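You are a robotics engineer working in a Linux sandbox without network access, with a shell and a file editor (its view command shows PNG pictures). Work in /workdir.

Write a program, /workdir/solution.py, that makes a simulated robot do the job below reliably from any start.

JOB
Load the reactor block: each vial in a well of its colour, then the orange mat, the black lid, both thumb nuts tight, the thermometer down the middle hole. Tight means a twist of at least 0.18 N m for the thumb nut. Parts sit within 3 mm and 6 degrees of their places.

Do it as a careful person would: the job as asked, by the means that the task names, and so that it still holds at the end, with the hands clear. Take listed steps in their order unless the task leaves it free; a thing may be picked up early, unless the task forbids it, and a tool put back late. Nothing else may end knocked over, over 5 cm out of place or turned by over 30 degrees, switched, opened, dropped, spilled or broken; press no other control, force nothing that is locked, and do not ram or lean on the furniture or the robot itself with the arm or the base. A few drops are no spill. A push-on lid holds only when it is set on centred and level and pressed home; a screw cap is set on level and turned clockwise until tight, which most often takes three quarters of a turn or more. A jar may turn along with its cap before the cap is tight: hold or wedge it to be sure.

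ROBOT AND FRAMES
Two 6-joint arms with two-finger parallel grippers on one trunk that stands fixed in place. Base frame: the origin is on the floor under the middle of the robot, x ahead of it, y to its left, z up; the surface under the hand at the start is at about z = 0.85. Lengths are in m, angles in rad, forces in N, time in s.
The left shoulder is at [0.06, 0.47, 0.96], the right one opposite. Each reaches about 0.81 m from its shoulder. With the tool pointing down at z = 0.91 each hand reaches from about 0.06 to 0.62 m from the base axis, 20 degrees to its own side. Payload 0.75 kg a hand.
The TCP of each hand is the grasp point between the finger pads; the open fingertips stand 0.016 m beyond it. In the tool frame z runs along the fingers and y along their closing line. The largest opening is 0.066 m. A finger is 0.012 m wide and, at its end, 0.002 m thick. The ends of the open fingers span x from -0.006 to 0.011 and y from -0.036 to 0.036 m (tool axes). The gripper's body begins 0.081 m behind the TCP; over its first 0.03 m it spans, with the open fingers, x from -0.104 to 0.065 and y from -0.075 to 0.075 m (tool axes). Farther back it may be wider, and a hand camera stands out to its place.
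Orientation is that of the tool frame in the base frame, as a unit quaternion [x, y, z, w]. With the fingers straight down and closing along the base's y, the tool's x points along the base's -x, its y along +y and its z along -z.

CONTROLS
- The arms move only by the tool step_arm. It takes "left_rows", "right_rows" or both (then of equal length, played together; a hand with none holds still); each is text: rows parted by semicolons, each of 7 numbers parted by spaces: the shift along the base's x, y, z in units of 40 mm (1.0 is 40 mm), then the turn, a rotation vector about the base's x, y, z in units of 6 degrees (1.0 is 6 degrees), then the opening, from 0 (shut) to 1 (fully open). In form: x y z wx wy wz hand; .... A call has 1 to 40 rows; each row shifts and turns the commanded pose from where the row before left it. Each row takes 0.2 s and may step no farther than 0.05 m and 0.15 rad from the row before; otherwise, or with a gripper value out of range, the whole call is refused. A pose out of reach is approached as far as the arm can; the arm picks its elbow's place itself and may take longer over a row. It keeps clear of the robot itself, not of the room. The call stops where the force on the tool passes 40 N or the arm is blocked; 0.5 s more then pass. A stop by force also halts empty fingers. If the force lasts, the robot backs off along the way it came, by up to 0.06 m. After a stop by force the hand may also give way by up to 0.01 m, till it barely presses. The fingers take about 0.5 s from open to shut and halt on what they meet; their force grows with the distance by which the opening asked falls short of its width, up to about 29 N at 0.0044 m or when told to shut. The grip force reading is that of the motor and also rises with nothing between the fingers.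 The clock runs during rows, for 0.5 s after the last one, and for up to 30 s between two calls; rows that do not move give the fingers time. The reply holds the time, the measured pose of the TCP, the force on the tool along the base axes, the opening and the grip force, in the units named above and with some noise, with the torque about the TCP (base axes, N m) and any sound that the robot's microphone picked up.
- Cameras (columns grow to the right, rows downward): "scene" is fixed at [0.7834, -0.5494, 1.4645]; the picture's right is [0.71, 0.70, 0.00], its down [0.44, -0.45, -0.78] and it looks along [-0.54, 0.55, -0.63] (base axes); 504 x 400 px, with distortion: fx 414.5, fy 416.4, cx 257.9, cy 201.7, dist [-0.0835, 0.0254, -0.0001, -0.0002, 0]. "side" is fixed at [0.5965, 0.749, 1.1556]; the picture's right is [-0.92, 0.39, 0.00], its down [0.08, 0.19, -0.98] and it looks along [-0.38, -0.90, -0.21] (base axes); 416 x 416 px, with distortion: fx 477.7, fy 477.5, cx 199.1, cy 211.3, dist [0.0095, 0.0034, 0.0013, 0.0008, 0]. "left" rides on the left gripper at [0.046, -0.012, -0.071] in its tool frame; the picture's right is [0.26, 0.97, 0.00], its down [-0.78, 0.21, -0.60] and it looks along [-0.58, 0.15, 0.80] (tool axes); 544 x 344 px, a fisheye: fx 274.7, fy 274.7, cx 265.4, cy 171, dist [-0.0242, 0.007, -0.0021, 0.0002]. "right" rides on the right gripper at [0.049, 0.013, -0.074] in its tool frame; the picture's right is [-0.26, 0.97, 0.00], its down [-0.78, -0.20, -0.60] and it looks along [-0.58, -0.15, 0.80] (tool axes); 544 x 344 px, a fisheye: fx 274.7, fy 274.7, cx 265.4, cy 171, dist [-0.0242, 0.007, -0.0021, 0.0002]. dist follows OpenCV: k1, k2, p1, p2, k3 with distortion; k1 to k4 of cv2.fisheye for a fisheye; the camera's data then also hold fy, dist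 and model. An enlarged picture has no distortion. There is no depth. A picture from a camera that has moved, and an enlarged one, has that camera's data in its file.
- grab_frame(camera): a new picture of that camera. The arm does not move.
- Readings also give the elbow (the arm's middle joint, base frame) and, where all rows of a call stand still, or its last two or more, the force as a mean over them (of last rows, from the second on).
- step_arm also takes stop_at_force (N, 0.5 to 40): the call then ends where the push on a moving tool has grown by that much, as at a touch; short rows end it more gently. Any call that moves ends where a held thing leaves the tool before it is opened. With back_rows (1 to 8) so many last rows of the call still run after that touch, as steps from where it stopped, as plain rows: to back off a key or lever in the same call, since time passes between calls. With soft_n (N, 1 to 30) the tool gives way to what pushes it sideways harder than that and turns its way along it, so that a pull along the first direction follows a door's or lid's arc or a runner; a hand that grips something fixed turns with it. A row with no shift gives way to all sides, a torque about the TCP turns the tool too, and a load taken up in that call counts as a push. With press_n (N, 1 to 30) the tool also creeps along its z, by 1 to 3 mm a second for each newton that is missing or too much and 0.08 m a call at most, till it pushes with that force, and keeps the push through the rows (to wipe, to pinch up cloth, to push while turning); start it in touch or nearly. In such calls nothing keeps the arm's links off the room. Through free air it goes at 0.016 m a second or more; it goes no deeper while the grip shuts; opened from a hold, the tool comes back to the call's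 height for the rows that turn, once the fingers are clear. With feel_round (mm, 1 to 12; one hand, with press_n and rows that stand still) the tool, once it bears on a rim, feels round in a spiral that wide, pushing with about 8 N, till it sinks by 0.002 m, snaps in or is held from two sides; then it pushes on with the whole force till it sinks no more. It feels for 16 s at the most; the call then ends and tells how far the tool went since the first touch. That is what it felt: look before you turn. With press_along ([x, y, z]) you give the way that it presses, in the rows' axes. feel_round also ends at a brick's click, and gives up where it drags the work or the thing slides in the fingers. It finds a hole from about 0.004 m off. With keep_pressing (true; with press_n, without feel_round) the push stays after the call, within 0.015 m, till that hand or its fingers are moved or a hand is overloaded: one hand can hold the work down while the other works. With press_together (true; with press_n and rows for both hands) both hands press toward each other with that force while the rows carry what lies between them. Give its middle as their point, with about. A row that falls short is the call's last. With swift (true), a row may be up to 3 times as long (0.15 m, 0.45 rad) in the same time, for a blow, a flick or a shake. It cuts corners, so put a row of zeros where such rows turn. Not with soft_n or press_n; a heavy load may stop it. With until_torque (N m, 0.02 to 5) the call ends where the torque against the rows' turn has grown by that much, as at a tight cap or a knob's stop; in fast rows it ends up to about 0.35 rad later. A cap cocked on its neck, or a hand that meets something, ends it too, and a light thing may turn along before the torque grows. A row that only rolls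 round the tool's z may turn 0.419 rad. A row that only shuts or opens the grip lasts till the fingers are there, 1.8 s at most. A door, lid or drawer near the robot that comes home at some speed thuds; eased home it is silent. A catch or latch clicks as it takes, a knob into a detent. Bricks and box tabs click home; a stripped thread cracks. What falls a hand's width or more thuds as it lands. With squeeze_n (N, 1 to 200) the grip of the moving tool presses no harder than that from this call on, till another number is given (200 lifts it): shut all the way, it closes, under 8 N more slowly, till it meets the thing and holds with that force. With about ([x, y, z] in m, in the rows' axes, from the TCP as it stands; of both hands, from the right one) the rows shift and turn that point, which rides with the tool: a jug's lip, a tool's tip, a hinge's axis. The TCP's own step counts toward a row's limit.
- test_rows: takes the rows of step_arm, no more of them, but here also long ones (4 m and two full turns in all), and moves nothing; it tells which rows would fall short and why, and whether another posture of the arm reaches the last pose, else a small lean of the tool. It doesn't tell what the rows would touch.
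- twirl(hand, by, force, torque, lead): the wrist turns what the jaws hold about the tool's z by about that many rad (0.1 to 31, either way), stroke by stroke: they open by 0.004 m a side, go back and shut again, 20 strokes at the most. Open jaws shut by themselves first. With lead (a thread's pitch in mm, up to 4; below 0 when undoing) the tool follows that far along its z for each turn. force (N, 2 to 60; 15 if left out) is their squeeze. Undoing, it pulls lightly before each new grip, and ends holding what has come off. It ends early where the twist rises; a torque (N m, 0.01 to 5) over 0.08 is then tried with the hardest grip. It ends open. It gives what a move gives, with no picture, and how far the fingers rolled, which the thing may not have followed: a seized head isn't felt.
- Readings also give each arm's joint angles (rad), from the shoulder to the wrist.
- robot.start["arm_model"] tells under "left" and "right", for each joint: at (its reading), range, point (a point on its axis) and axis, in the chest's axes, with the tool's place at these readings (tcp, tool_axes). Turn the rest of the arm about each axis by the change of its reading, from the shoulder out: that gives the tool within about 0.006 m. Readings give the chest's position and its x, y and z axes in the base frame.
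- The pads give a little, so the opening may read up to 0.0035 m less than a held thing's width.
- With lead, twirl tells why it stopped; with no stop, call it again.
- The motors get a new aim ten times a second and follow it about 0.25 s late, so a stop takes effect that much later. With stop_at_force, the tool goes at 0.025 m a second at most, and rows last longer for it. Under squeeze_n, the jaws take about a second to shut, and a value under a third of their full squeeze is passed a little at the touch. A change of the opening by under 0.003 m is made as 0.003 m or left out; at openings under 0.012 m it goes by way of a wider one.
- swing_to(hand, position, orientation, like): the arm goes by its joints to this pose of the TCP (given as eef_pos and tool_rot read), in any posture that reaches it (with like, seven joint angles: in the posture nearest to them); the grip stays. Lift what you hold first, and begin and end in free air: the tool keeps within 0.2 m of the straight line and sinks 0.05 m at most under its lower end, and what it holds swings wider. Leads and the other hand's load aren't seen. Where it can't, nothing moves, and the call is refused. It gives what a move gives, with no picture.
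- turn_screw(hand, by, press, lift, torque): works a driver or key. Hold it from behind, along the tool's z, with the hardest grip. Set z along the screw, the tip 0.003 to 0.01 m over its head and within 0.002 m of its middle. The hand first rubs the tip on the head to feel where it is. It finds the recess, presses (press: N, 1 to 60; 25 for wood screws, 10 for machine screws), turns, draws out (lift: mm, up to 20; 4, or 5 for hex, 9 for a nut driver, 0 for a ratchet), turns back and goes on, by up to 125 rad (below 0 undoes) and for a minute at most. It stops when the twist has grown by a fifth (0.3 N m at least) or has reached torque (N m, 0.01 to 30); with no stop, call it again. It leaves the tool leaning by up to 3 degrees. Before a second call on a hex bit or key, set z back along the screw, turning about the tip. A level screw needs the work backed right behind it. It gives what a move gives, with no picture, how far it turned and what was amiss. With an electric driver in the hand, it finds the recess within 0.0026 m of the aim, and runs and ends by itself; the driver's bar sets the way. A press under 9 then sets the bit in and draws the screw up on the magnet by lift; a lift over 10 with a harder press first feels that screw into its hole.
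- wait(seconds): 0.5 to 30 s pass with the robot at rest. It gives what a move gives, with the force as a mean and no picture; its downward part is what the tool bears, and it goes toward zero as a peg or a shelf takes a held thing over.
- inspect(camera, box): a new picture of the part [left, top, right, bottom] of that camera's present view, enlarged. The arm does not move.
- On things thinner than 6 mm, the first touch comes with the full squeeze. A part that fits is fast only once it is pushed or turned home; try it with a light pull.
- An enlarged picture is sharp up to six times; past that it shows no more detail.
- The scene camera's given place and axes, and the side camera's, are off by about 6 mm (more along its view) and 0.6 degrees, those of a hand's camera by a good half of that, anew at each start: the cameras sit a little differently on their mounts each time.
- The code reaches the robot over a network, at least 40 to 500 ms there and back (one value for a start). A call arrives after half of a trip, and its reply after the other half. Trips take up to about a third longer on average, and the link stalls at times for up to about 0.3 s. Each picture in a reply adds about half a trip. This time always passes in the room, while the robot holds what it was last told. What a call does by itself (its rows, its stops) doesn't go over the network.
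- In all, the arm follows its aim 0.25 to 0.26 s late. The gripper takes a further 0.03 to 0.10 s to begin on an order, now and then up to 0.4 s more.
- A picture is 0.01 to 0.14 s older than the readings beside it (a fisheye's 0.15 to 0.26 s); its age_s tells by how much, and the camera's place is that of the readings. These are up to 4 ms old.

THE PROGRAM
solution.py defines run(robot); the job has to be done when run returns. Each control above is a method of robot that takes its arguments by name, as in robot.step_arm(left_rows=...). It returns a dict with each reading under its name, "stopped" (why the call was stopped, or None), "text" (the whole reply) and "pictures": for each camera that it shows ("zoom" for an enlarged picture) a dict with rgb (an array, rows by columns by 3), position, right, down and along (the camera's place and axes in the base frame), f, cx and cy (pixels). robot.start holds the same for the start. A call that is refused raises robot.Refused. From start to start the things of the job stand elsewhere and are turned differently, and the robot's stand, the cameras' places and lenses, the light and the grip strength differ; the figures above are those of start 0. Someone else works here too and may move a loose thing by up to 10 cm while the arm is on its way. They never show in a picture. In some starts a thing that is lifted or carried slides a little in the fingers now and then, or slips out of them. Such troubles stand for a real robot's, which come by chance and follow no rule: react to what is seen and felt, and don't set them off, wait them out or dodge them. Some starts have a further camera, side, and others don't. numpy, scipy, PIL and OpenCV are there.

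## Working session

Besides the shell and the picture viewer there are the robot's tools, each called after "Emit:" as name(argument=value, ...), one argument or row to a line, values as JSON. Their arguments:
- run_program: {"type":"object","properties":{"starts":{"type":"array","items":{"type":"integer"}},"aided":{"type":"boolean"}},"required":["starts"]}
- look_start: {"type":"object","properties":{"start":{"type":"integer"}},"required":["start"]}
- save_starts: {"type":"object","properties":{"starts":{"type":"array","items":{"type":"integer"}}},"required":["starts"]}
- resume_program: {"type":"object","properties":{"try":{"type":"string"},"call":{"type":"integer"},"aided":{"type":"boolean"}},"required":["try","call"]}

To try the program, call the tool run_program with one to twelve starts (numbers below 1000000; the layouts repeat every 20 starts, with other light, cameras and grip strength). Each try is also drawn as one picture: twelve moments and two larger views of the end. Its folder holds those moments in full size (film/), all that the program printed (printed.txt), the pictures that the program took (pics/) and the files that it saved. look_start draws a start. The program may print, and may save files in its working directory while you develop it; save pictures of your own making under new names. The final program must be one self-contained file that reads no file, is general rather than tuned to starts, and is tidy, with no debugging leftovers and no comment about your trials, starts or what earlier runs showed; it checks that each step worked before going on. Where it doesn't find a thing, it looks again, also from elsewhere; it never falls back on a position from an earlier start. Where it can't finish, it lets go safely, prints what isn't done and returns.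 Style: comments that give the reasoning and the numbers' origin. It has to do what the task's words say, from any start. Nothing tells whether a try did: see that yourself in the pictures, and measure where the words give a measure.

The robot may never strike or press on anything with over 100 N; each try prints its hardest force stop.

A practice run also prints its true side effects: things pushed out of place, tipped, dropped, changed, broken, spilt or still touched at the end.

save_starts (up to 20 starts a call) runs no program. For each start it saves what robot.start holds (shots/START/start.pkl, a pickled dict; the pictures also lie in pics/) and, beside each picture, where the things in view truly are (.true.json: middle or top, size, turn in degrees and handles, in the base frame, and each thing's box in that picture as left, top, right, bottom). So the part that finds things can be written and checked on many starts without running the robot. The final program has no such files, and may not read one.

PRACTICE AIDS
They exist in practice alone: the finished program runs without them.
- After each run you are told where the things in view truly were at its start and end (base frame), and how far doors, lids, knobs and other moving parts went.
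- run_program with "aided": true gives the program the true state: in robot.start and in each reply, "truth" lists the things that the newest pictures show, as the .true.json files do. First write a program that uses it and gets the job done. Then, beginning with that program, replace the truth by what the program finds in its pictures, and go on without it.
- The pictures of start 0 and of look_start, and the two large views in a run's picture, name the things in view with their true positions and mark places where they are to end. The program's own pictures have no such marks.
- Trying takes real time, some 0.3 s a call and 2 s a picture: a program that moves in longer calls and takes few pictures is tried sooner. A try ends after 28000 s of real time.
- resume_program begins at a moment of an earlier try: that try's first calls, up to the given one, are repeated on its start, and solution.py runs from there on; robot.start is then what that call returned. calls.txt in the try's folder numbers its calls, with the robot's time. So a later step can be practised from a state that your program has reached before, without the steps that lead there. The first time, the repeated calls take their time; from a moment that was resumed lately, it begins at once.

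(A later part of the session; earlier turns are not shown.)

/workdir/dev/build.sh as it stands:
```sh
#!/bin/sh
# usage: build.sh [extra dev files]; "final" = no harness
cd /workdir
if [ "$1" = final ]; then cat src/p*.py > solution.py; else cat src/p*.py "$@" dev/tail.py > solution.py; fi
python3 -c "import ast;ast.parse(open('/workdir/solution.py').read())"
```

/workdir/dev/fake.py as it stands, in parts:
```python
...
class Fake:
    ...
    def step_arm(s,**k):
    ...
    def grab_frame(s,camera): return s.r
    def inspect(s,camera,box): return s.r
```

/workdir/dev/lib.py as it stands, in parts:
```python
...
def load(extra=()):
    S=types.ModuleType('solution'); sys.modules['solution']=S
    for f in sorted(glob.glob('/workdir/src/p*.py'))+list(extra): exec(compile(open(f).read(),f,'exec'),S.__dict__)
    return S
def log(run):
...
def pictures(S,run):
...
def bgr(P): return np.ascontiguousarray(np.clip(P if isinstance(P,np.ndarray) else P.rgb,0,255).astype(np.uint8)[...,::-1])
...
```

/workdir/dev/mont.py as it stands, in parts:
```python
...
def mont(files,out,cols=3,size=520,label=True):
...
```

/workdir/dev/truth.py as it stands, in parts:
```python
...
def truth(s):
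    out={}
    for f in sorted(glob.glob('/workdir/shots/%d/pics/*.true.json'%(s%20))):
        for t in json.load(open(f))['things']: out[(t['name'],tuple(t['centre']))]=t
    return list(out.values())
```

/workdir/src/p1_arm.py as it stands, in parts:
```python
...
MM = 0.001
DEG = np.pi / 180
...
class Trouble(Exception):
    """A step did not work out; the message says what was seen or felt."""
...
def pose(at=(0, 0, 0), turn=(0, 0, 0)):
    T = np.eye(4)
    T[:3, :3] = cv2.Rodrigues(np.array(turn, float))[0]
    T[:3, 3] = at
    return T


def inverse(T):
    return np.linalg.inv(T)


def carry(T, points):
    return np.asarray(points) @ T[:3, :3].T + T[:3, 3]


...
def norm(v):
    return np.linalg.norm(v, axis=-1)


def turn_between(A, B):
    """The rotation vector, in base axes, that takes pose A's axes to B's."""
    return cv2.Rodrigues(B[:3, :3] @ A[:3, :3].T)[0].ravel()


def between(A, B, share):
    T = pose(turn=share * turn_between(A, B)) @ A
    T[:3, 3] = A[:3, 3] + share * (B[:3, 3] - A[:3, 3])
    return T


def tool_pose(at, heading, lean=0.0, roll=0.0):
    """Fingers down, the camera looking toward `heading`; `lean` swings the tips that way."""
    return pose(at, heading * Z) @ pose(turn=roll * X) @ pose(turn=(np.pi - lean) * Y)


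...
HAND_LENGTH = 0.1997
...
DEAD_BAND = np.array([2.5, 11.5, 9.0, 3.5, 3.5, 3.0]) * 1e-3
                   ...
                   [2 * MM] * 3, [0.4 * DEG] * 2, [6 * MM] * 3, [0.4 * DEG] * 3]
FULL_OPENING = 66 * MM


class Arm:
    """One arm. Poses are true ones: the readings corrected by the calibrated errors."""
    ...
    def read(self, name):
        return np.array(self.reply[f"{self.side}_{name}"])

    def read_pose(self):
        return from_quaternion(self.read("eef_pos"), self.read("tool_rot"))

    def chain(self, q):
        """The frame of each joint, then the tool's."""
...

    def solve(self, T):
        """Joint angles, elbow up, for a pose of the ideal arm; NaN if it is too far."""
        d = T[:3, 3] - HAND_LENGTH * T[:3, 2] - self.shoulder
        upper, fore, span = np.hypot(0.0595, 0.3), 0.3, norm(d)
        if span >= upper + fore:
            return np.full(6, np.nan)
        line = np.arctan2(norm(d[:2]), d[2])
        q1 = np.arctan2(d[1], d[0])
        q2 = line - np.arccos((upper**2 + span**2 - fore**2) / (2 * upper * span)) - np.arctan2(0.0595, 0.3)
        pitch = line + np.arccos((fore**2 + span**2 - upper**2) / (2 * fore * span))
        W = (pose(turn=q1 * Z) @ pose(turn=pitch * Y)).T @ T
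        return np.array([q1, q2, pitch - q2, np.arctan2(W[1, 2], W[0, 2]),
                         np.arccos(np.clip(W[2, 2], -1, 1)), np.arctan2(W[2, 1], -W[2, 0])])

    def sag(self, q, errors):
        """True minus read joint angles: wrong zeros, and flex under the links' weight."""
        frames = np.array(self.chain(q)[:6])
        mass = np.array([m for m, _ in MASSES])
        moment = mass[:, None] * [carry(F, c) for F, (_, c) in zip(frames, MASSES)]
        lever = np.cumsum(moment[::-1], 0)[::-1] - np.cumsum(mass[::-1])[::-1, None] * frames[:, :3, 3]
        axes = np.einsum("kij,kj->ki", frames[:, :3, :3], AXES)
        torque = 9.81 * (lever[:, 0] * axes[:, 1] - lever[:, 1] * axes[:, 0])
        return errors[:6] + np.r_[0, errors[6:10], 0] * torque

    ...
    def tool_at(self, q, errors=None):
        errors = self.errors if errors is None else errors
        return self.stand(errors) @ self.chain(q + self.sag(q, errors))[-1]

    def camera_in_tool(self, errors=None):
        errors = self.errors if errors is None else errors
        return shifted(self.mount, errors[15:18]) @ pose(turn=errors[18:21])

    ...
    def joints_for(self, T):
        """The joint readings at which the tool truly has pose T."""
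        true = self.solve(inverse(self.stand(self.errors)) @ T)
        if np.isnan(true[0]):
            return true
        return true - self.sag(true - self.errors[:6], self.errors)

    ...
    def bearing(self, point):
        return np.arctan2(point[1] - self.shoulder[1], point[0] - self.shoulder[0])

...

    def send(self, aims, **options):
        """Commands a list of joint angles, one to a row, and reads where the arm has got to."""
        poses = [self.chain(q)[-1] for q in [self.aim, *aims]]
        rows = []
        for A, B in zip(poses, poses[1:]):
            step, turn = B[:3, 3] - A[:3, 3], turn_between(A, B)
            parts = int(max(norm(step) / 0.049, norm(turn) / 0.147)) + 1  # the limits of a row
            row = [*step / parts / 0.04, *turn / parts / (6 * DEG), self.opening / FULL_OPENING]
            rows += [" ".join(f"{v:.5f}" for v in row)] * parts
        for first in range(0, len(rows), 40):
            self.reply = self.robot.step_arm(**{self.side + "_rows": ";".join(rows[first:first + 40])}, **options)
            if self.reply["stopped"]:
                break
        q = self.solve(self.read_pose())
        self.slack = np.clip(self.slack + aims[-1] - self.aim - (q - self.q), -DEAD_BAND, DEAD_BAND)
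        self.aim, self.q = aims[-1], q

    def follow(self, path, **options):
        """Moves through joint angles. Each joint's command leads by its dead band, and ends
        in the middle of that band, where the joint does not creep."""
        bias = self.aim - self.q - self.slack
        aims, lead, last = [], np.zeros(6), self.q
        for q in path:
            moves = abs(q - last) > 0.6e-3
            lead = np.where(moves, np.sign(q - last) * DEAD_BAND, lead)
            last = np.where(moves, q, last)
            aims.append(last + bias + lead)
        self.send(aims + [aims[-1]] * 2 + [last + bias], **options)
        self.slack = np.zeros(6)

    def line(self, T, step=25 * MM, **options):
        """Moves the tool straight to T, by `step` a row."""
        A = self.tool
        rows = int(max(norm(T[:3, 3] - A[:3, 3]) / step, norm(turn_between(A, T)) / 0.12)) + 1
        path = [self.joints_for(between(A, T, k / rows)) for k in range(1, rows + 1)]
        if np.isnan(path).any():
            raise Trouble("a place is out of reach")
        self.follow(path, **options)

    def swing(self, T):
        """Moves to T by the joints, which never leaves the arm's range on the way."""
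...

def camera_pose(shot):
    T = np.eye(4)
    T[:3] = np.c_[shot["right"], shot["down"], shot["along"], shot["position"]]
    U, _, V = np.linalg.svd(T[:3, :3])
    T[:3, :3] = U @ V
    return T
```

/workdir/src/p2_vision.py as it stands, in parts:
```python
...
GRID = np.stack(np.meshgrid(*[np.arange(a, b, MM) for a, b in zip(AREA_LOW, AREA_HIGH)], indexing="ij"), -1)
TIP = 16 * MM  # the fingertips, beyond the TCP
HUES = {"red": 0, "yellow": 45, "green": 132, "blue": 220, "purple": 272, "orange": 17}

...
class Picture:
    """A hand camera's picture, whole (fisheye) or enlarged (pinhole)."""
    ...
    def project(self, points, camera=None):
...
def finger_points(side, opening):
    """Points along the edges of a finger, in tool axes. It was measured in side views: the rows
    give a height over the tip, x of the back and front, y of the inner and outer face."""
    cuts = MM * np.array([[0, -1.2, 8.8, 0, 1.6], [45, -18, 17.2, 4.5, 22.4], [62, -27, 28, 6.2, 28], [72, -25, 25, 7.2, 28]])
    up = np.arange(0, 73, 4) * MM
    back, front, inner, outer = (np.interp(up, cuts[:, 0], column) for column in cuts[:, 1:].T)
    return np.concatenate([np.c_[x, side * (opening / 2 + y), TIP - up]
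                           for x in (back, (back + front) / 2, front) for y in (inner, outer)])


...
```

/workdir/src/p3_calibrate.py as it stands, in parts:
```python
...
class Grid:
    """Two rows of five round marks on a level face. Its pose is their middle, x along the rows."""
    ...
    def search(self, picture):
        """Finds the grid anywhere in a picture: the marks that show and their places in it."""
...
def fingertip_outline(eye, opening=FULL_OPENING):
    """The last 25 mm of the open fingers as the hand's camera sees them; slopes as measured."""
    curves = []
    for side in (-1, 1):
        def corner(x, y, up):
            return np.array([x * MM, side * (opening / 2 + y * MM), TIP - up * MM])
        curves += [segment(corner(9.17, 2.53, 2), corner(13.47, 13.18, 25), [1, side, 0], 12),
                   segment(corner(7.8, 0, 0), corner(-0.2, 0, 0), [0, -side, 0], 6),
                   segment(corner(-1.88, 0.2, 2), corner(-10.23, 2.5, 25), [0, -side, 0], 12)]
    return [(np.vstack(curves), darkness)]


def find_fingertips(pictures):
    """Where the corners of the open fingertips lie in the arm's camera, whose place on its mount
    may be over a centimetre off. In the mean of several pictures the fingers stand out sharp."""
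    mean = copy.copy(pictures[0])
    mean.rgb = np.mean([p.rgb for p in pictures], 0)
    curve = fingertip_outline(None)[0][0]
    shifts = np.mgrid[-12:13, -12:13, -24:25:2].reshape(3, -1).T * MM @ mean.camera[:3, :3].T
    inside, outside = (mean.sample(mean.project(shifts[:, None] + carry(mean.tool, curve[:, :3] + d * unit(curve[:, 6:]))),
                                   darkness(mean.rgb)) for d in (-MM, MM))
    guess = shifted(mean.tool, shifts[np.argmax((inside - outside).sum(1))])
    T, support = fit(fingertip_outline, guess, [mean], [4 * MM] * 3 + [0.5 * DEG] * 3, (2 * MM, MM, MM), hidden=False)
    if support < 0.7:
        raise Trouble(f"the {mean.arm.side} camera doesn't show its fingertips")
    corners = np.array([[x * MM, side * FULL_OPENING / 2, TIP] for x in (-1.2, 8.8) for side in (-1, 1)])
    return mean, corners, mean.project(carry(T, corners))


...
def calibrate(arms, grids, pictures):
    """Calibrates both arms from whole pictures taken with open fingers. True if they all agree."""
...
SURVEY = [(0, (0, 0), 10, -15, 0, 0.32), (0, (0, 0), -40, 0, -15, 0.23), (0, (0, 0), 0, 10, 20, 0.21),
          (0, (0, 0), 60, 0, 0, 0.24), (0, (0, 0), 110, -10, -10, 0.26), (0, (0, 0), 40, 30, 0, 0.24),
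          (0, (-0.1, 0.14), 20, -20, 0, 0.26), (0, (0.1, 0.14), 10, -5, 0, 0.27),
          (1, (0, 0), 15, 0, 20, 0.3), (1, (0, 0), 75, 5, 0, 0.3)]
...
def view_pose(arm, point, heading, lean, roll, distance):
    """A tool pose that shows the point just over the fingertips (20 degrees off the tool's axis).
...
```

```bash
cd /workdir && cat dev/e3.py dev/fake.py dev/truth.py dev/mont.py; cat dev/b8.py; python3 - <<'E'
import json
d=json.load(open([f for f in __import__('glob').glob('shots/0/**/*.true.json',recursive=True)][0]))
print(json.dumps(d)[:2500])
E
```

```text
from scipy.optimize import least_squares
J=[0,1,3,4,5,6]
def fk(M,q,full=False):
    R=np.eye(3);t=np.zeros(3);ax=[];pt=[]
    for k,i in enumerate(J):
        a=np.array(M['axis'][i]); a=a/np.linalg.norm(a); Q=rv(a*(q[k]-M['at'][i])); c=np.array(M['point'][i])
        ax.append(R@a); pt.append(R@c+t+[0,0,.96])
        t=t+R@(c-Q@c); R=R@Q
    p=R@M['tcp']+t+[0,0,.96]; R=R@Rot.from_matrix(np.array(M['tool_axes']).T).as_matrix()
    if full: return np.r_[np.cross(ax,p-np.array(pt)).T,np.array(ax).T]
    return p,R
def ik(M,p,R,q):
    for i in range(12):
        a,B=fk(M,q); q=q+np.linalg.solve(fk(M,q,True),np.r_[p-a,lg(R@B.T)])
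    return q
def run(robot):
    L=Log(robot); h='right'; M=robot.start['arm_model'][h]
    T={t['name']:t for t in robot.start['truth']}
    mode={-0.184:'B',-0.171:'C',-0.164:'A',-0.138:'D',-0.207:'E'}[T['reactor block']['centre'][1]]
    p=np.array([0.30,-0.08,1.0]); L.call('swing_to',hand=h,position=list(p),orientation=[0,1,0,0]); L.cmd[h]=(p,DOWN)
    qc=ik(M,p,DOWN,np.array(M['at'])[J]); D=np.array([2.5,11.5,9,3.5,3.5,3])*1e-3
    e=np.zeros(6); qr=ik(M,*L.pose(h),qc); out=[]
    def play(path):
        nonlocal qc,qr,e
        rows=[]; p0,R0=fk(M,qc)
        path=[qc+(path[0]-qc)/2]*int(np.linalg.norm(fk(M,path[0])[0]-p0)>0.03)+list(path)
        for q in path:
            p1,R1=fk(M,q); rows.append(' '.join('%.5f'%x for x in np.r_[(p1-p0)/.04,lg(R1@R0.T)/np.radians(6),1])); p0,R0=p1,R1
        r=L.call('step_arm',right_rows=';'.join(rows)); q1=ik(M,*L.pose(h),qr)
        e=np.clip(e+path[-1]-qc-(q1-qr),-D,D); r['path']=path; r['qr']=q1; qc=path[-1]; qr=q1
    rng=np.random.default_rng(2)
    for k in range(11):
        pt=p+rng.uniform(-.012,.012,3)-[0,0,.004*k]; Rt=rv(rng.uniform(-.05,.05,3))@DOWN; errs=[]
        for it in range(7):
            if it==5: pt=pt-[0,0,.004]
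            if it==6: pt=pt-[0,0,.018]
            pr,Rr=L.pose(h); qt=ik(M,pt,Rt,qr); dq=qt-qr
            if mode=='A': play([qc+dq])
            elif mode=='D':
                c=qc+dq-(e if it==0 else 0); play([c+D*a*np.sign(dq) for a in(1,1,1.3,1.3,-1.3,-1.3,1.1,1.1,-1,-1,.85,.85,0)])
            else:
                if mode in'CE' and 0<it<6:
                    Jm=fk(M,qr,True); cols=[3,4]+([1] if it==5 or abs(pt[2]-pr[2])>.0012 else [])
                    if it==1 and np.linalg.norm((pt-pr)[:2])>0.003: cols=[0,1,2,3,4,5]
                    else: dq=np.zeros(6); dq[cols]=np.linalg.lstsq(Jm[:len(cols)][:,cols],(pt-pr)[:len(cols)],rcond=None)[0]
                s=np.sign(dq)*(np.abs(dq)>np.array([.6,1,1,1,1,2])*1e-3)
                c=qc-e+dq*np.abs(s)
                play([c+s*D]*2+([c+s*D,c+s*D,c] if mode=='E' else []))
            errs.append(1000*(L.pose(h)[0]-pt))
        out.append(errs)
    out=np.array(out); L.save('e3.pkl')
    print(mode,'hor rms',np.round(np.sqrt((out[...,:2]**2).sum(-1).mean(0)),2),'max',np.round(np.sqrt((out[...,:2]**2).sum(-1).max(0)),2),'z',np.round(np.sqrt((out[...,2]**2).mean(0)),2))
# kinematic stand-in for the robot: checks rows and reach offline
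import pickle,numpy as np,sys,copy
from scipy.spatial.transform import Rotation as Rot
class Fake:
    class Refused(Exception): pass
    def __init__(s,n):
        s.start=pickle.load(open('/workdir/shots/%d/start.pkl'%n,'rb')); s.r=dict(s.start); s.rows=0;s.calls=0;s.minz=9
    def step_arm(s,**k):
        s.calls+=1
        for h in('left','right'):
            if h+'_rows' not in k: continue
            p=np.array(s.r[h+'_eef_pos']);R=Rot.from_quat(s.r[h+'_tool_rot'])
            rows=k[h+'_rows'].split(';'); assert len(rows)<=40
            for row in rows:
                v=np.array(row.split(),float); assert np.linalg.norm(v[:3])*.04<=.05 and np.linalg.norm(v[3:6])*np.radians(6)<=.15 and 0<=v[6]<=1
                p=p+v[:3]*.04;R=Rot.from_rotvec(v[3:6]*np.radians(6))*R; s.rows+=1; s.minz=min(s.minz,p[2])
            s.r=dict(s.r); s.r[h+'_eef_pos']=p; s.r[h+'_tool_rot']=R.as_quat()
        return s.r
    def grab_frame(s,camera): return s.r
    def inspect(s,camera,box): return s.r
import json,glob,pickle,numpy as np
def truth(s):
    out={}
    for f in sorted(glob.glob('/workdir/shots/%d/pics/*.true.json'%(s%20))):
        for t in json.load(open(f))['things']: out[(t['name'],tuple(t['centre']))]=t
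    return list(out.values())
import sys,cv2,numpy as np
def mont(files,out,cols=3,size=520,label=True):
    ims=[]
    for f in files:
        im=cv2.imread(f) if isinstance(f,str) else f
        s=size/max(im.shape[:2]); im=cv2.resize(im,None,fx=s,fy=s,interpolation=cv2.INTER_AREA if s<1 else cv2.INTER_CUBIC)
        if label and isinstance(f,str): cv2.putText(im,f.split('/')[-1][:-4],(4,16),0,0.5,(255,0,255),1)
        ims.append(im)
    H=max(i.shape[0] for i in ims); W=max(i.shape[1] for i in ims)
    rows=(len(ims)+cols-1)//cols
    o=np.zeros((rows*H,cols*W,3),np.uint8)
    for k,i in enumerate(ims): o[k//cols*H:k//cols*H+i.shape[0],k%cols*W:k%cols*W+i.shape[1]]=i
    cv2.imwrite(out,o)
if __name__=='__main__':
    mont(sys.argv[4:],sys.argv[1],int(sys.argv[2]),int(sys.argv[3]))
from lib import *
S=load(); MM=.001; D=pickle.load(open('/workdir/dev/cal9.pkl','rb'))
for n in (21,238):
    d=D[n]; run='009_start%d'%n; L=log(run)
    arms,P=pictures(S,run); P=[p for p in P if p.lens is not None and p.i>0]; A=[arms['right'],arms['left']]
    for a,e in zip(A,d['err']): a.errors=e
    for k,p in enumerate(P):
        p.locate(); r=L[p.i-1][2]; h=p.arm.side; q=p.arm.solve(S.from_quaternion(r[h+'_eef_pos'],r[h+'_tool_rot'])); o=[]
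        for i,g,mk,oo,uv,nr in d['E']:
            if i==k: m=np.sum((p.project(S.carry(d['G'][g],mk+oo*(.01255,.0076)[g]))-uv)*nr,1); o.append('BK'[g]+str(np.linalg.lstsq(nr,m,rcond=None)[0].round(1)))
        print(n,k,p.q,'moved',((p.q-q)*1000).round(0),'age',L[p.i][2]['pictures'][h]['age_s'],'dt %.1f'%(r['time']-L[p.i-2][2].get('time',0)),len(L[p.i-1][1][h+'_rows'].split(';')),*o)
{"time_s": 0.0, "things": [{"name": "reactor block", "centre": [0.391, -0.184, 0.891], "size": [0.208, 0.058, 0.083], "yaw": -84.0, "tilt": 0, "foot_top_z": [0.85, 0.933], "box": [84, 212, 145, 276]}, {"name": "red vial", "centre": [0.433, -0.032, 0.872], "size": [0.015, 0.015, 0.045], "yaw": 105.0, "tilt": 0, "foot_top_z": [0.85, 0.895], "box": [106, 262, 113, 285]}, {"name": "yellow vial", "centre": [0.329, 0.196, 0.872], "size": [0.015, 0.015, 0.045], "yaw": 158.0, "tilt": 0, "foot_top_z": [0.85, 0.895], "box": [215, 301, 227, 336]}, {"name": "green vial", "centre": [0.268, -0.027, 0.872], "size": [0.015, 0.015, 0.045], "yaw": -74.0, "tilt": 0, "foot_top_z": [0.85, 0.895], "box": [194, 251, 202, 271]}, {"name": "blue vial", "centre": [0.259, 0.208, 0.872], "size": [0.015, 0.015, 0.045], "yaw": 115.0, "tilt": 0, "foot_top_z": [0.85, 0.895], "box": [264, 296, 276, 330]}, {"name": "purple vial", "centre": [0.349, -0.034, 0.872], "size": [0.015, 0.015, 0.045], "yaw": -95.0, "tilt": 0, "foot_top_z": [0.85, 0.895], "box": [151, 256, 160, 278]}, {"name": "blue vial", "centre": [0.301, 0.055, 0.876], "size": [0.015, 0.015, 0.045], "yaw": 138.0, "tilt": 0, "foot_top_z": [0.854, 0.899], "box": [195, 265, 204, 286]}, {"name": "purple vial", "centre": [0.247, 0.04, 0.872], "size": [0.015, 0.015, 0.045], "yaw": 89.0, "tilt": 0, "foot_top_z": [0.85, 0.895], "box": [220, 261, 229, 287]}, {"name": "red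 vial", "centre": [0.283, 0.161, 0.872], "size": [0.015, 0.015, 0.045], "yaw": -157.0, "tilt": 0, "foot_top_z": [0.85, 0.895], "box": [233, 287, 244, 320]}, {"name": "yellow vial", "centre": [0.258, 0.119, 0.872], "size": [0.015, 0.015, 0.045], "yaw": 40.0, "tilt": 0, "foot_top_z": [0.85, 0.895], "box": [236, 276, 246, 302]}, {"name": "green vial", "centre": [0.477, 0.232, 0.872], "size": [0.015, 0.015, 0.045], "yaw": 76.0, "tilt": 0, "foot_top_z": [0.85, 0.895], "box": [113, 332, 128, 373]}, {"name": "seal mat", "centre": [0.504, -0.164, 0.862], "size": [0.208, 0.058, 0.005], "yaw": -85.0, "tilt": 0, "foot_top_z": [0.86, 0.865], "box": [31, 248, 87, 286]}, {"name": "reactor lid", "centre": [0.275, -0.179, 0.865], "size": [0.208, 0.058, 0.01], "yaw": -80.0, "tilt": 0, "foot_top_z": [0.86, 0.87], "box": [133, 233, 206, 265]}, {"name": "thermometer", "centre": [0.469, 0.097, 0.904], "size": [0.027, 0.027, 0.069], "yaw": -90.0, "tilt": 0, "foot_top_z": [0.87, 0.939], "box": [91, 261, 112, 276]}, {"name": "thumb nut", "centre": [0.354, 0.098, 0.876], "size": [0.027, 0.027, 0.
```

View /workdir/start0/pics/000_scene.png

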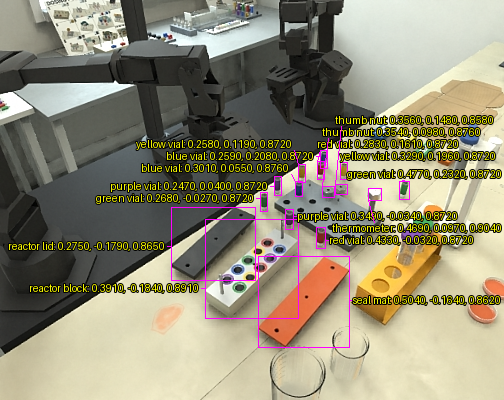

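```bash
cd /workdir && cat > dev/c1.py <<'E'
from lib import *
S=load(); n=int(sys.argv[1])
arms,P=pictures(S,'009_start%d'%n); P=[p for p in P if p.lens is not None and p.i>0]
ims=[bgr(p) for p in P]
mont(ims[int(sys.argv[2]):int(sys.argv[3])],'/workdir/v/a.png',3,544)
E
python3 dev/c1.py 21 8 20
```

```text
(no output)
```

View /workdir/v/a.png

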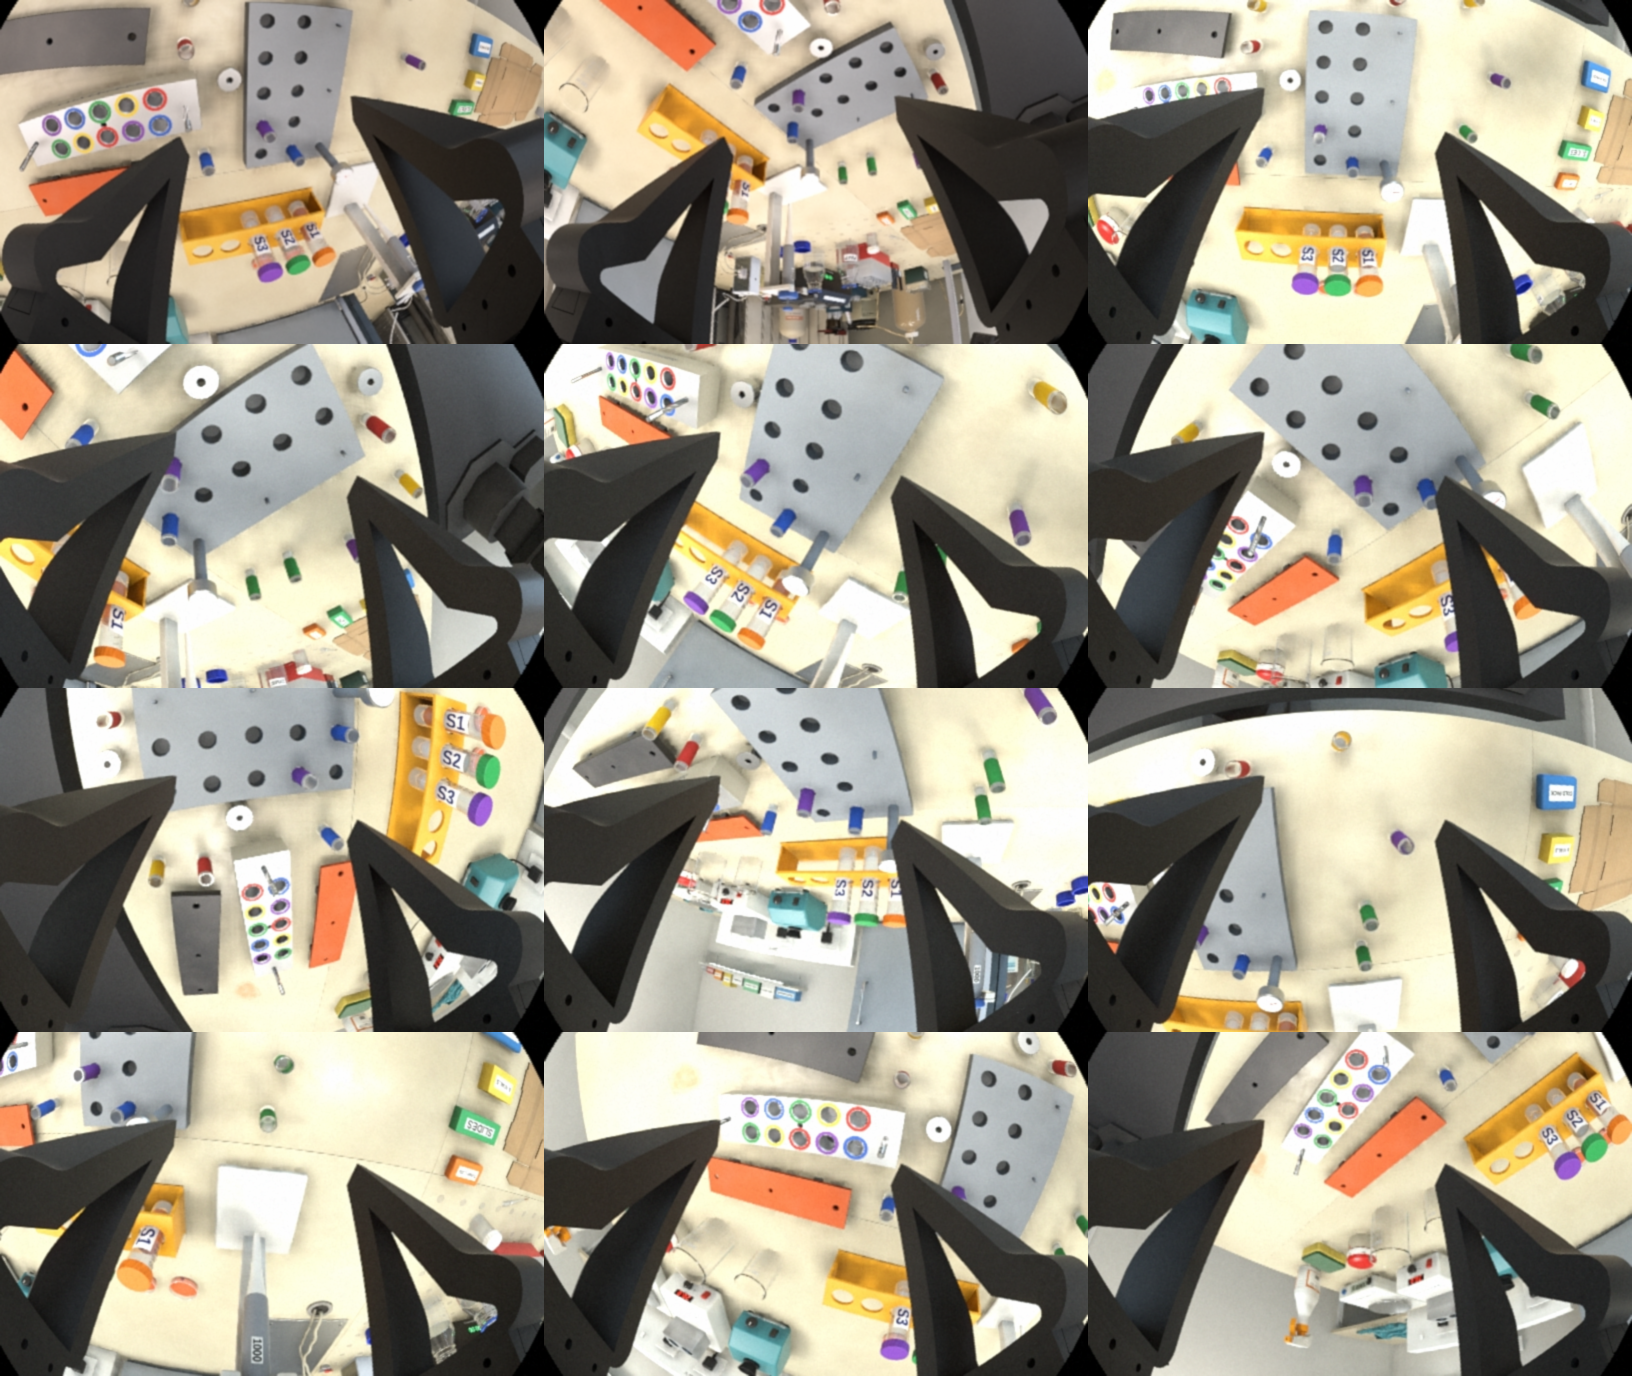

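```bash
cd /workdir && python3 - <<'E'
import re
p='src/p1_arm.py'; s=open(p).read()
s=s.replace('''def inverse(T):
''','''def turns(axis, angles):
    """A pose for each angle, turned that far about the unit axis."""
    K, angles = np.zeros((4, 4)), np.asarray(angles, float)[..., None, None]
    K[:3, :3] = np.cross(np.eye(3), axis)
    return np.eye(4) + np.sin(angles) * K + (1 - np.cos(angles)) * (K @ K)


def inverse(T):
''')
old=s[s.index('    def solve(self, T):'):s.index('    def sag(self')]
new='''    def solve(self, T):
        """Joint angles, elbow up, for poses of the ideal arm; NaN where it is too far."""
        d = T[..., :3, 3] - HAND_LENGTH * T[..., :3, 2] - self.shoulder
        upper, fore, span = np.hypot(0.0595, 0.3), 0.3, norm(d)
        span = np.where((span < upper + fore) & (span > 0.05), span, np.nan)
        line = np.arctan2(norm(d[..., :2]), d[..., 2])
        q1 = np.arctan2(d[..., 1], d[..., 0])
        q2 = line - np.arccos((upper**2 + span**2 - fore**2) / (2 * upper * span)) - np.arctan2(0.0595, 0.3)
        pitch = line + np.arccos((fore**2 + span**2 - upper**2) / (2 * fore * span))
        W = turns(Y, -pitch) @ turns(Z, -q1) @ T
        return np.stack([q1, q2, pitch - q2, np.arctan2(W[..., 1, 2], W[..., 0, 2]),
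                         np.arccos(np.clip(W[..., 2, 2], -1, 1)), np.arctan2(W[..., 2, 1], -W[..., 2, 0])], -1)

'''
s=s.replace(old,new)
s=s.replace("if np.isnan(true[0]):","if np.isnan(true).any():")
open(p,'w').write(s)
E
python3 - <<'E'
import sys; sys.path.insert(0,'/workdir/dev')
from lib import *
S=load(); print(S.turns(S.Z,0.3)); print(S.pose(turn=0.3*S.Z))
L=log('009_start21'); print(L[0][2]['pictures']['right'].keys()); print(L[5][2]['text'][:900])
for s in (0,13,14,19,5): print(s,[(t['name'],t['centre'],t['tilt'],t['size']) for t in truth(s) if t['tilt'] or 'vial' not in t['name']])
E
```

```text
[[ 0.96 -0.3   0.    0.  ]
 [ 0.3   0.96  0.    0.  ]
 [ 0.    0.    1.    0.  ]
 [ 0.    0.    0.    1.  ]]
[[ 0.96 -0.3   0.    0.  ]
 [ 0.3   0.96  0.    0.  ]
 [ 0.    0.    1.    0.  ]
 [ 0.    0.    0.    1.  ]]
dict_keys(['position', 'right', 'down', 'along', 'f', 'cx', 'cy', 'fy', 'dist', 'model', 'age_s', 'file', 'rgb'])
taken
0 [('reactor block', [0.391, -0.184, 0.891], 0, [0.208, 0.058, 0.083]), ('seal mat', [0.504, -0.164, 0.862], 0, [0.208, 0.058, 0.005]), ('reactor lid', [0.275, -0.179, 0.865], 0, [0.208, 0.058, 0.01]), ('thermometer', [0.469, 0.097, 0.904], 0, [0.027, 0.027, 0.069]), ('thumb nut', [0.354, 0.098, 0.876], 0, [0.027, 0.027, 0.016]), ('thumb nut', [0.356, 0.148, 0.858], 0, [0.027, 0.027, 0.016])]
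13 [('reactor block', [0.39, -0.06, 0.891], 0, [0.208, 0.058, 0.083]), ('seal mat', [0.47, -0.107, 0.862], 0, [0.208, 0.058, 0.005]), ('reactor lid', [0.274, -0.041, 0.865], 0, [0.208, 0.058, 0.01]), ('thermometer', [0.469, 0.197, 0.904], 0, [0.027, 0.027, 0.069]), ('thumb nut', [0.288, 0.079, 0.862], 90, [0.027, 0.027, 0.016]), ('thumb nut', [0.441, 0.144, 0.876], 0, [0.027, 0.027, 0.016])]
14 [('reactor block', [0.438, -0.212, 0.891], 0, [0.208, 0.058, 0.083]), ('seal mat', [0.531, -0.211, 0.862], 0, [0.208, 0.058, 0.005]), ('reactor lid', [0.323, -0.211, 0.865], 0, [0.208, 0.058, 0.01]), ('thermometer', [0.519, 0.047, 0.904], 0, [0.027, 0.027, 0.069]), ('thumb nut', [0.338, 0.004, 0.876], 0, [0.027, 0.027, 0.016]), ('thumb nut', [0.318, -0.065, 0.858], 0, [0.027, 0.027, 0.016])]
19 [('reactor block', [0.373, -0.138, 0.891], 0, [0.208, 0.058, 0.083]), ('purple vial', [0.33, 0.204, 0.857], 91, [0.015, 0.015, 0.045]), ('seal mat', [0.48, -0.136, 0.862], 0, [0.208, 0.058, 0.005]), ('reactor lid', [0.269, -0.134, 0.865], 0, [0.208, 0.058, 0.01]), ('thermometer', [0.469, 0.147, 0.904], 0, [0.027, 0.027, 0.069]), ('thumb nut', [0.422, 0.208, 0.858], 0, [0.027, 0.027, 0.016]), ('thumb nut', [0.473, 0.215, 0.858], 0, [0.027, 0.027, 0.016])]
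5 [('reactor block', [0.413, -0.2, 0.891], 0, [0.208, 0.058, 0.083]), ('seal mat', [0.491, -0.196, 0.862], 0, [0.208, 0.058, 0.005]), ('reactor lid', [0.322, -0.152, 0.865], 0, [0.208, 0.058, 0.01]), ('thermometer', [0.519, 0.097, 0.904], 0, [0.027, 0.027, 0.069]), ('thumb nut', [0.434, 0.156, 0.858], 180, [0.027, 0.027, 0.016]), ('thumb nut', [0.283, -0.067, 0.858], 0, [0.027, 0.027, 0.016])]
```

```bash
cd /workdir && python3 - <<'E'
p='src/p1_arm.py'; s=open(p).read()
old=s[s.index('    def send(self'):s.index('def camera_pose(shot)')]
new='''    def send(self, aims, **options):
        """Commands a list of joint angles, one to a row, and reads where the arm has got to."""
        poses = [self.chain(q)[-1] for q in [self.aim, *aims]]
        rows = []
        for A, B in zip(poses, poses[1:]):
            step, turn = B[:3, 3] - A[:3, 3], turn_between(A, B)
            parts = int(max(norm(step) / 0.049, norm(turn) / 0.147)) + 1  # the limits of a row
            row = [*step / parts / 0.04, *turn / parts / (6 * DEG), self.opening / FULL_OPENING]
            rows += [" ".join(f"{v:.5f}" for v in row)] * parts
        for first in range(0, len(rows), 40):
            self.reply = self.robot.step_arm(**{self.side + "_rows": ";".join(rows[first:first + 40])}, **options)
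            if self.reply["stopped"]:
                return self.take_up()
        q = self.solve(self.read_pose())
        self.slack = np.clip(self.slack + aims[-1] - self.aim - (q - self.q), -DEAD_BAND, DEAD_BAND)
        self.aim, self.q = aims[-1], q

    def take_up(self):
        """After a move that the robot ended by itself, the command is taken to lie where it stands."""
        q = self.solve(self.read_pose())
        self.aim, self.q, self.slack = self.aim - self.slack + q - self.q, q, np.zeros(6)

    def follow(self, path, **options):
        """Moves through joint angles. Each joint's command leads by its dead band, and ends
        in the middle of that band, where the joint does not creep."""
        bias = self.aim - self.q - self.slack
        aims, lead, last = [], np.zeros(6), self.q
        for q in path:
            moves = abs(q - last) > 0.6e-3
            lead = np.where(moves, np.sign(q - last) * DEAD_BAND, lead)
            last = np.where(moves, q, last)
            aims.append(last + bias + lead)
        self.send(aims + [aims[-1]] * 2 + [last + bias], **options)
        self.slack = np.zeros(6)

    def rest(self):
        """Waits till the joints stand still; near full stretch they go on for seconds."""
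        for _ in range(8):
            before = self.q
            self.send([self.aim])
            self.slack = np.zeros(6)
            if abs(self.q - before).max() < 1.5e-3:
                break

    def line(self, T, step=25 * MM, **options):
        """Moves the tool straight to T, by `step` a row."""
        A = self.tool
        rows = int(max(norm(T[:3, 3] - A[:3, 3]) / step, norm(turn_between(A, T)) / 0.12)) + 1
        path = [self.joints_for(between(A, T, k / rows)) for k in range(1, rows + 1)]
        if np.isnan(path).any():
            raise Trouble("a place is out of reach")
        self.follow(path, **options)

    def swing(self, T):
        """Moves to T by the joints, which never leaves the arm's range on the way."""
        q = self.joints_for(T)
        rows = int(max(abs(q - self.q) / [0.07, 0.07, 0.09, 0.12, 0.12, 0.13])) + 1
        self.follow(np.linspace(self.q, q, rows + 1)[1:])

    def settle(self, T, point=(0, 0, TIP), within=0.3 * MM):
        """Brings a point of the tool to where it lies in pose T. The big joints stick too much
        for small steps, so the wrist makes those, and the shoulder any that go up or down."""
        for _ in range(6):
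            here = carry(self.tool, point)
            miss = carry(T, point) - here
            if norm(miss[:2]) < within and abs(miss[2]) < MM:
                break
            if norm(miss) > 3 * MM or norm(turn_between(self.tool, T)) > 2 * DEG:
                self.line(T)
                continue
            joints = [3, 4] if abs(miss[2]) < MM else [3, 4, 1]
            slope = np.array([carry(self.tool_at(self.q + 1e-3 * np.eye(6)[j]), point) - here for j in joints]).T / 1e-3
            q = self.q.copy()
            q[joints] += np.linalg.solve(slope[:len(joints)], miss[:len(joints)]).clip(-0.03, 0.03)
            self.follow([q, q])

    def grip(self, opening, rows=2, **options):
        self.opening = opening
        self.send([self.aim] * rows, **options)

    def look(self, points=None):
        """A picture from the hand's camera: all its view, or enlarged to these points."""
        self.rest()
        if points is None:
            return Picture(self, self.robot.grab_frame(camera=self.side)["pictures"][self.side])
        whole = Picture(self, self.robot.start["pictures"][self.side])
        uv = whole.project(points, self.tool @ self.camera_in_tool())
        size = np.array(whole.open.shape[::-1])
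        half = np.clip(np.ptp(uv, axis=0).max() / 2, 45, size.min() / 2)
        middle = np.clip((uv.min(0) + uv.max(0)) / 2, half, size - half)
        box = [int(v) for v in (*middle - half, *middle + half)]
        return Picture(self, self.robot.inspect(camera=self.side, box=box)["pictures"]["zoom"])


'''
s=s.replace(old,new)
s=s.replace("FULL_OPENING = 66 * MM\n","FULL_OPENING = 66 * MM\nTIP = 16 * MM  # the fingertips, beyond the TCP\n")
open(p,'w').write(s)
p='src/p2_vision.py'; s=open(p).read()
s=s.replace("TIP = 16 * MM  # the fingertips, beyond the TCP\n","")
s=s.replace("[[0, -1.2, 8.8, 0, 1.6], [45, -18, 17.2, 4.5, 22.4], [62, -27, 28, 6.2, 28], [72, -25, 25, 7.2, 28]]","[[0, -1.7, 8.3, 0, 1.6], [45, -18, 17, 4.5, 22.4], [62, -27, 28, 6.2, 28], [72, -25, 25, 7.2, 28]]")
open(p,'w').write(s)
p='src/p3_calibrate.py'; s=open(p).read()
s=s.replace("corner(9.17, 2.53, 2), corner(13.47, 13.18, 25)","corner(8.67, 2.53, 2), corner(12.97, 13.18, 25)")
s=s.replace("corner(7.8, 0, 0), corner(-0.2, 0, 0)","corner(7.3, 0, 0), corner(-0.7, 0, 0)")
s=s.replace("corner(-1.88, 0.2, 2), corner(-10.23, 2.5, 25)","corner(-2.38, 0.2, 2), corner(-10.73, 2.5, 25)")
s=s.replace("for x in (-1.2, 8.8)","for x in (-1.7, 8.3)")
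open(p,'w').write(s)
E
cat > dev/e6.py <<'E'
def survey(robot):
    arms=[Arm(robot,'right'),Arm(robot,'left')]
    grids=[Grid(.03,.03,.8843,.0126,vividness,.0094),Grid(.042,.042,.868,.00755,darkness,0)]
    P=[]
    for k,a in enumerate(arms):
        park(arms[1-k]); s=1-2*k
        for other,shift,head,lean,roll,d in SURVEY:
            j=(k+other)%2; g=grids[j]
            pt=(g.pose[:3,3] if g.pose is not None else np.array([.42,.13*(2*j-1),g.height]))+[*shift,0]
            T=view_pose(a,pt,s*head*DEG,lean*DEG,s*roll*DEG,d)
            if T is None: print('none',k,head); continue
            a.swing(T); P.append(a.look())
            for g in grids:
                if g.pose is None: g.search(P[-1])
    print(calibrate(arms,grids,P))
    return arms,grids,P
def park(a): a.swing(tool_pose([0.22,0.52*np.sign(a.shoulder[1]),1.08],0))
def run(robot):
    arms,grids,P=survey(robot)
    TT={}
    for n,k,r in robot.log:
        for t in r.get('truth') or []: TT[(t['name'],round(t['centre'][0],2),round(t['centre'][1],2))]=t
    TT=list(TT.values())
    V=sorted([t for t in TT if 'vial' in t['name']],key=lambda t:-abs(t['tilt']))
    todo=V[:2]+[t for t in TT if 'vial' not in t['name']]
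    notes=[]; last=arms[1]
    near=lambda t:min(arms,key=lambda a:norm(a.shoulder[:2]-t['centre'][:2]))
    for t in sorted(todo,key=lambda t:near(t).side):
        a=near(t); c=np.array(t['centre'])
        if a is not last: park(last); last=a
        r=max(t['size'])/2+.004
        if r>.1:
            c=c+.089*np.array([np.cos(t['yaw']*DEG),np.sin(t['yaw']*DEG),0]); r=.035
            if 'block' in t['name']: c[2]=.91
        for dh,lean in ((-50,10),(50,10),(0,30)):
            T=view_pose(a,c,a.bearing(c)+dh*DEG,lean*DEG,0,.17)
            if T is None: continue
            a.swing(T); p=a.look(c+r*np.r_[np.eye(3),-np.eye(3)]); notes.append((len(robot.log)-1,t))
    _pickle.dump(dict(err=[a.errors for a in arms],G=[g.pose for g in grids],notes=notes,truth=TT),open('cal.pkl','wb'))
E
dev/build.sh dev/e6.py && python3 - <<'E'
import sys; sys.path.insert(0,'/workdir/dev')
from lib import *
print([(t['name'],t['centre'],t['tilt'],t['size']) for t in truth(14) if 'vial' in t['name']])
E
```

```text
[('red vial', [0.462, 0.078, 0.873], 0, [0.015, 0.015, 0.045]), ('yellow vial', [0.325, 0.156, 0.872], 0, [0.015, 0.015, 0.045]), ('green vial', [0.44, 0.12, 0.872], 0, [0.015, 0.015, 0.045]), ('blue vial', [0.292, -0.02, 0.872], 0, [0.015, 0.015, 0.045]), ('purple vial', [0.404, 0.096, 0.872], 0, [0.015, 0.015, 0.045]), ('blue vial', [0.47, -0.08, 0.872], 0, [0.015, 0.015, 0.045]), ('purple vial', [0.393, -0.079, 0.872], 0, [0.015, 0.015, 0.045]), ('red vial', [0.488, 0.159, 0.872], 0, [0.015, 0.015, 0.045]), ('yellow vial', [0.289, 0.022, 0.872], 0, [0.015, 0.015, 0.045]), ('green vial', [0.511, 0.097, 0.872], 0, [0.015, 0.015, 0.045])]
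```

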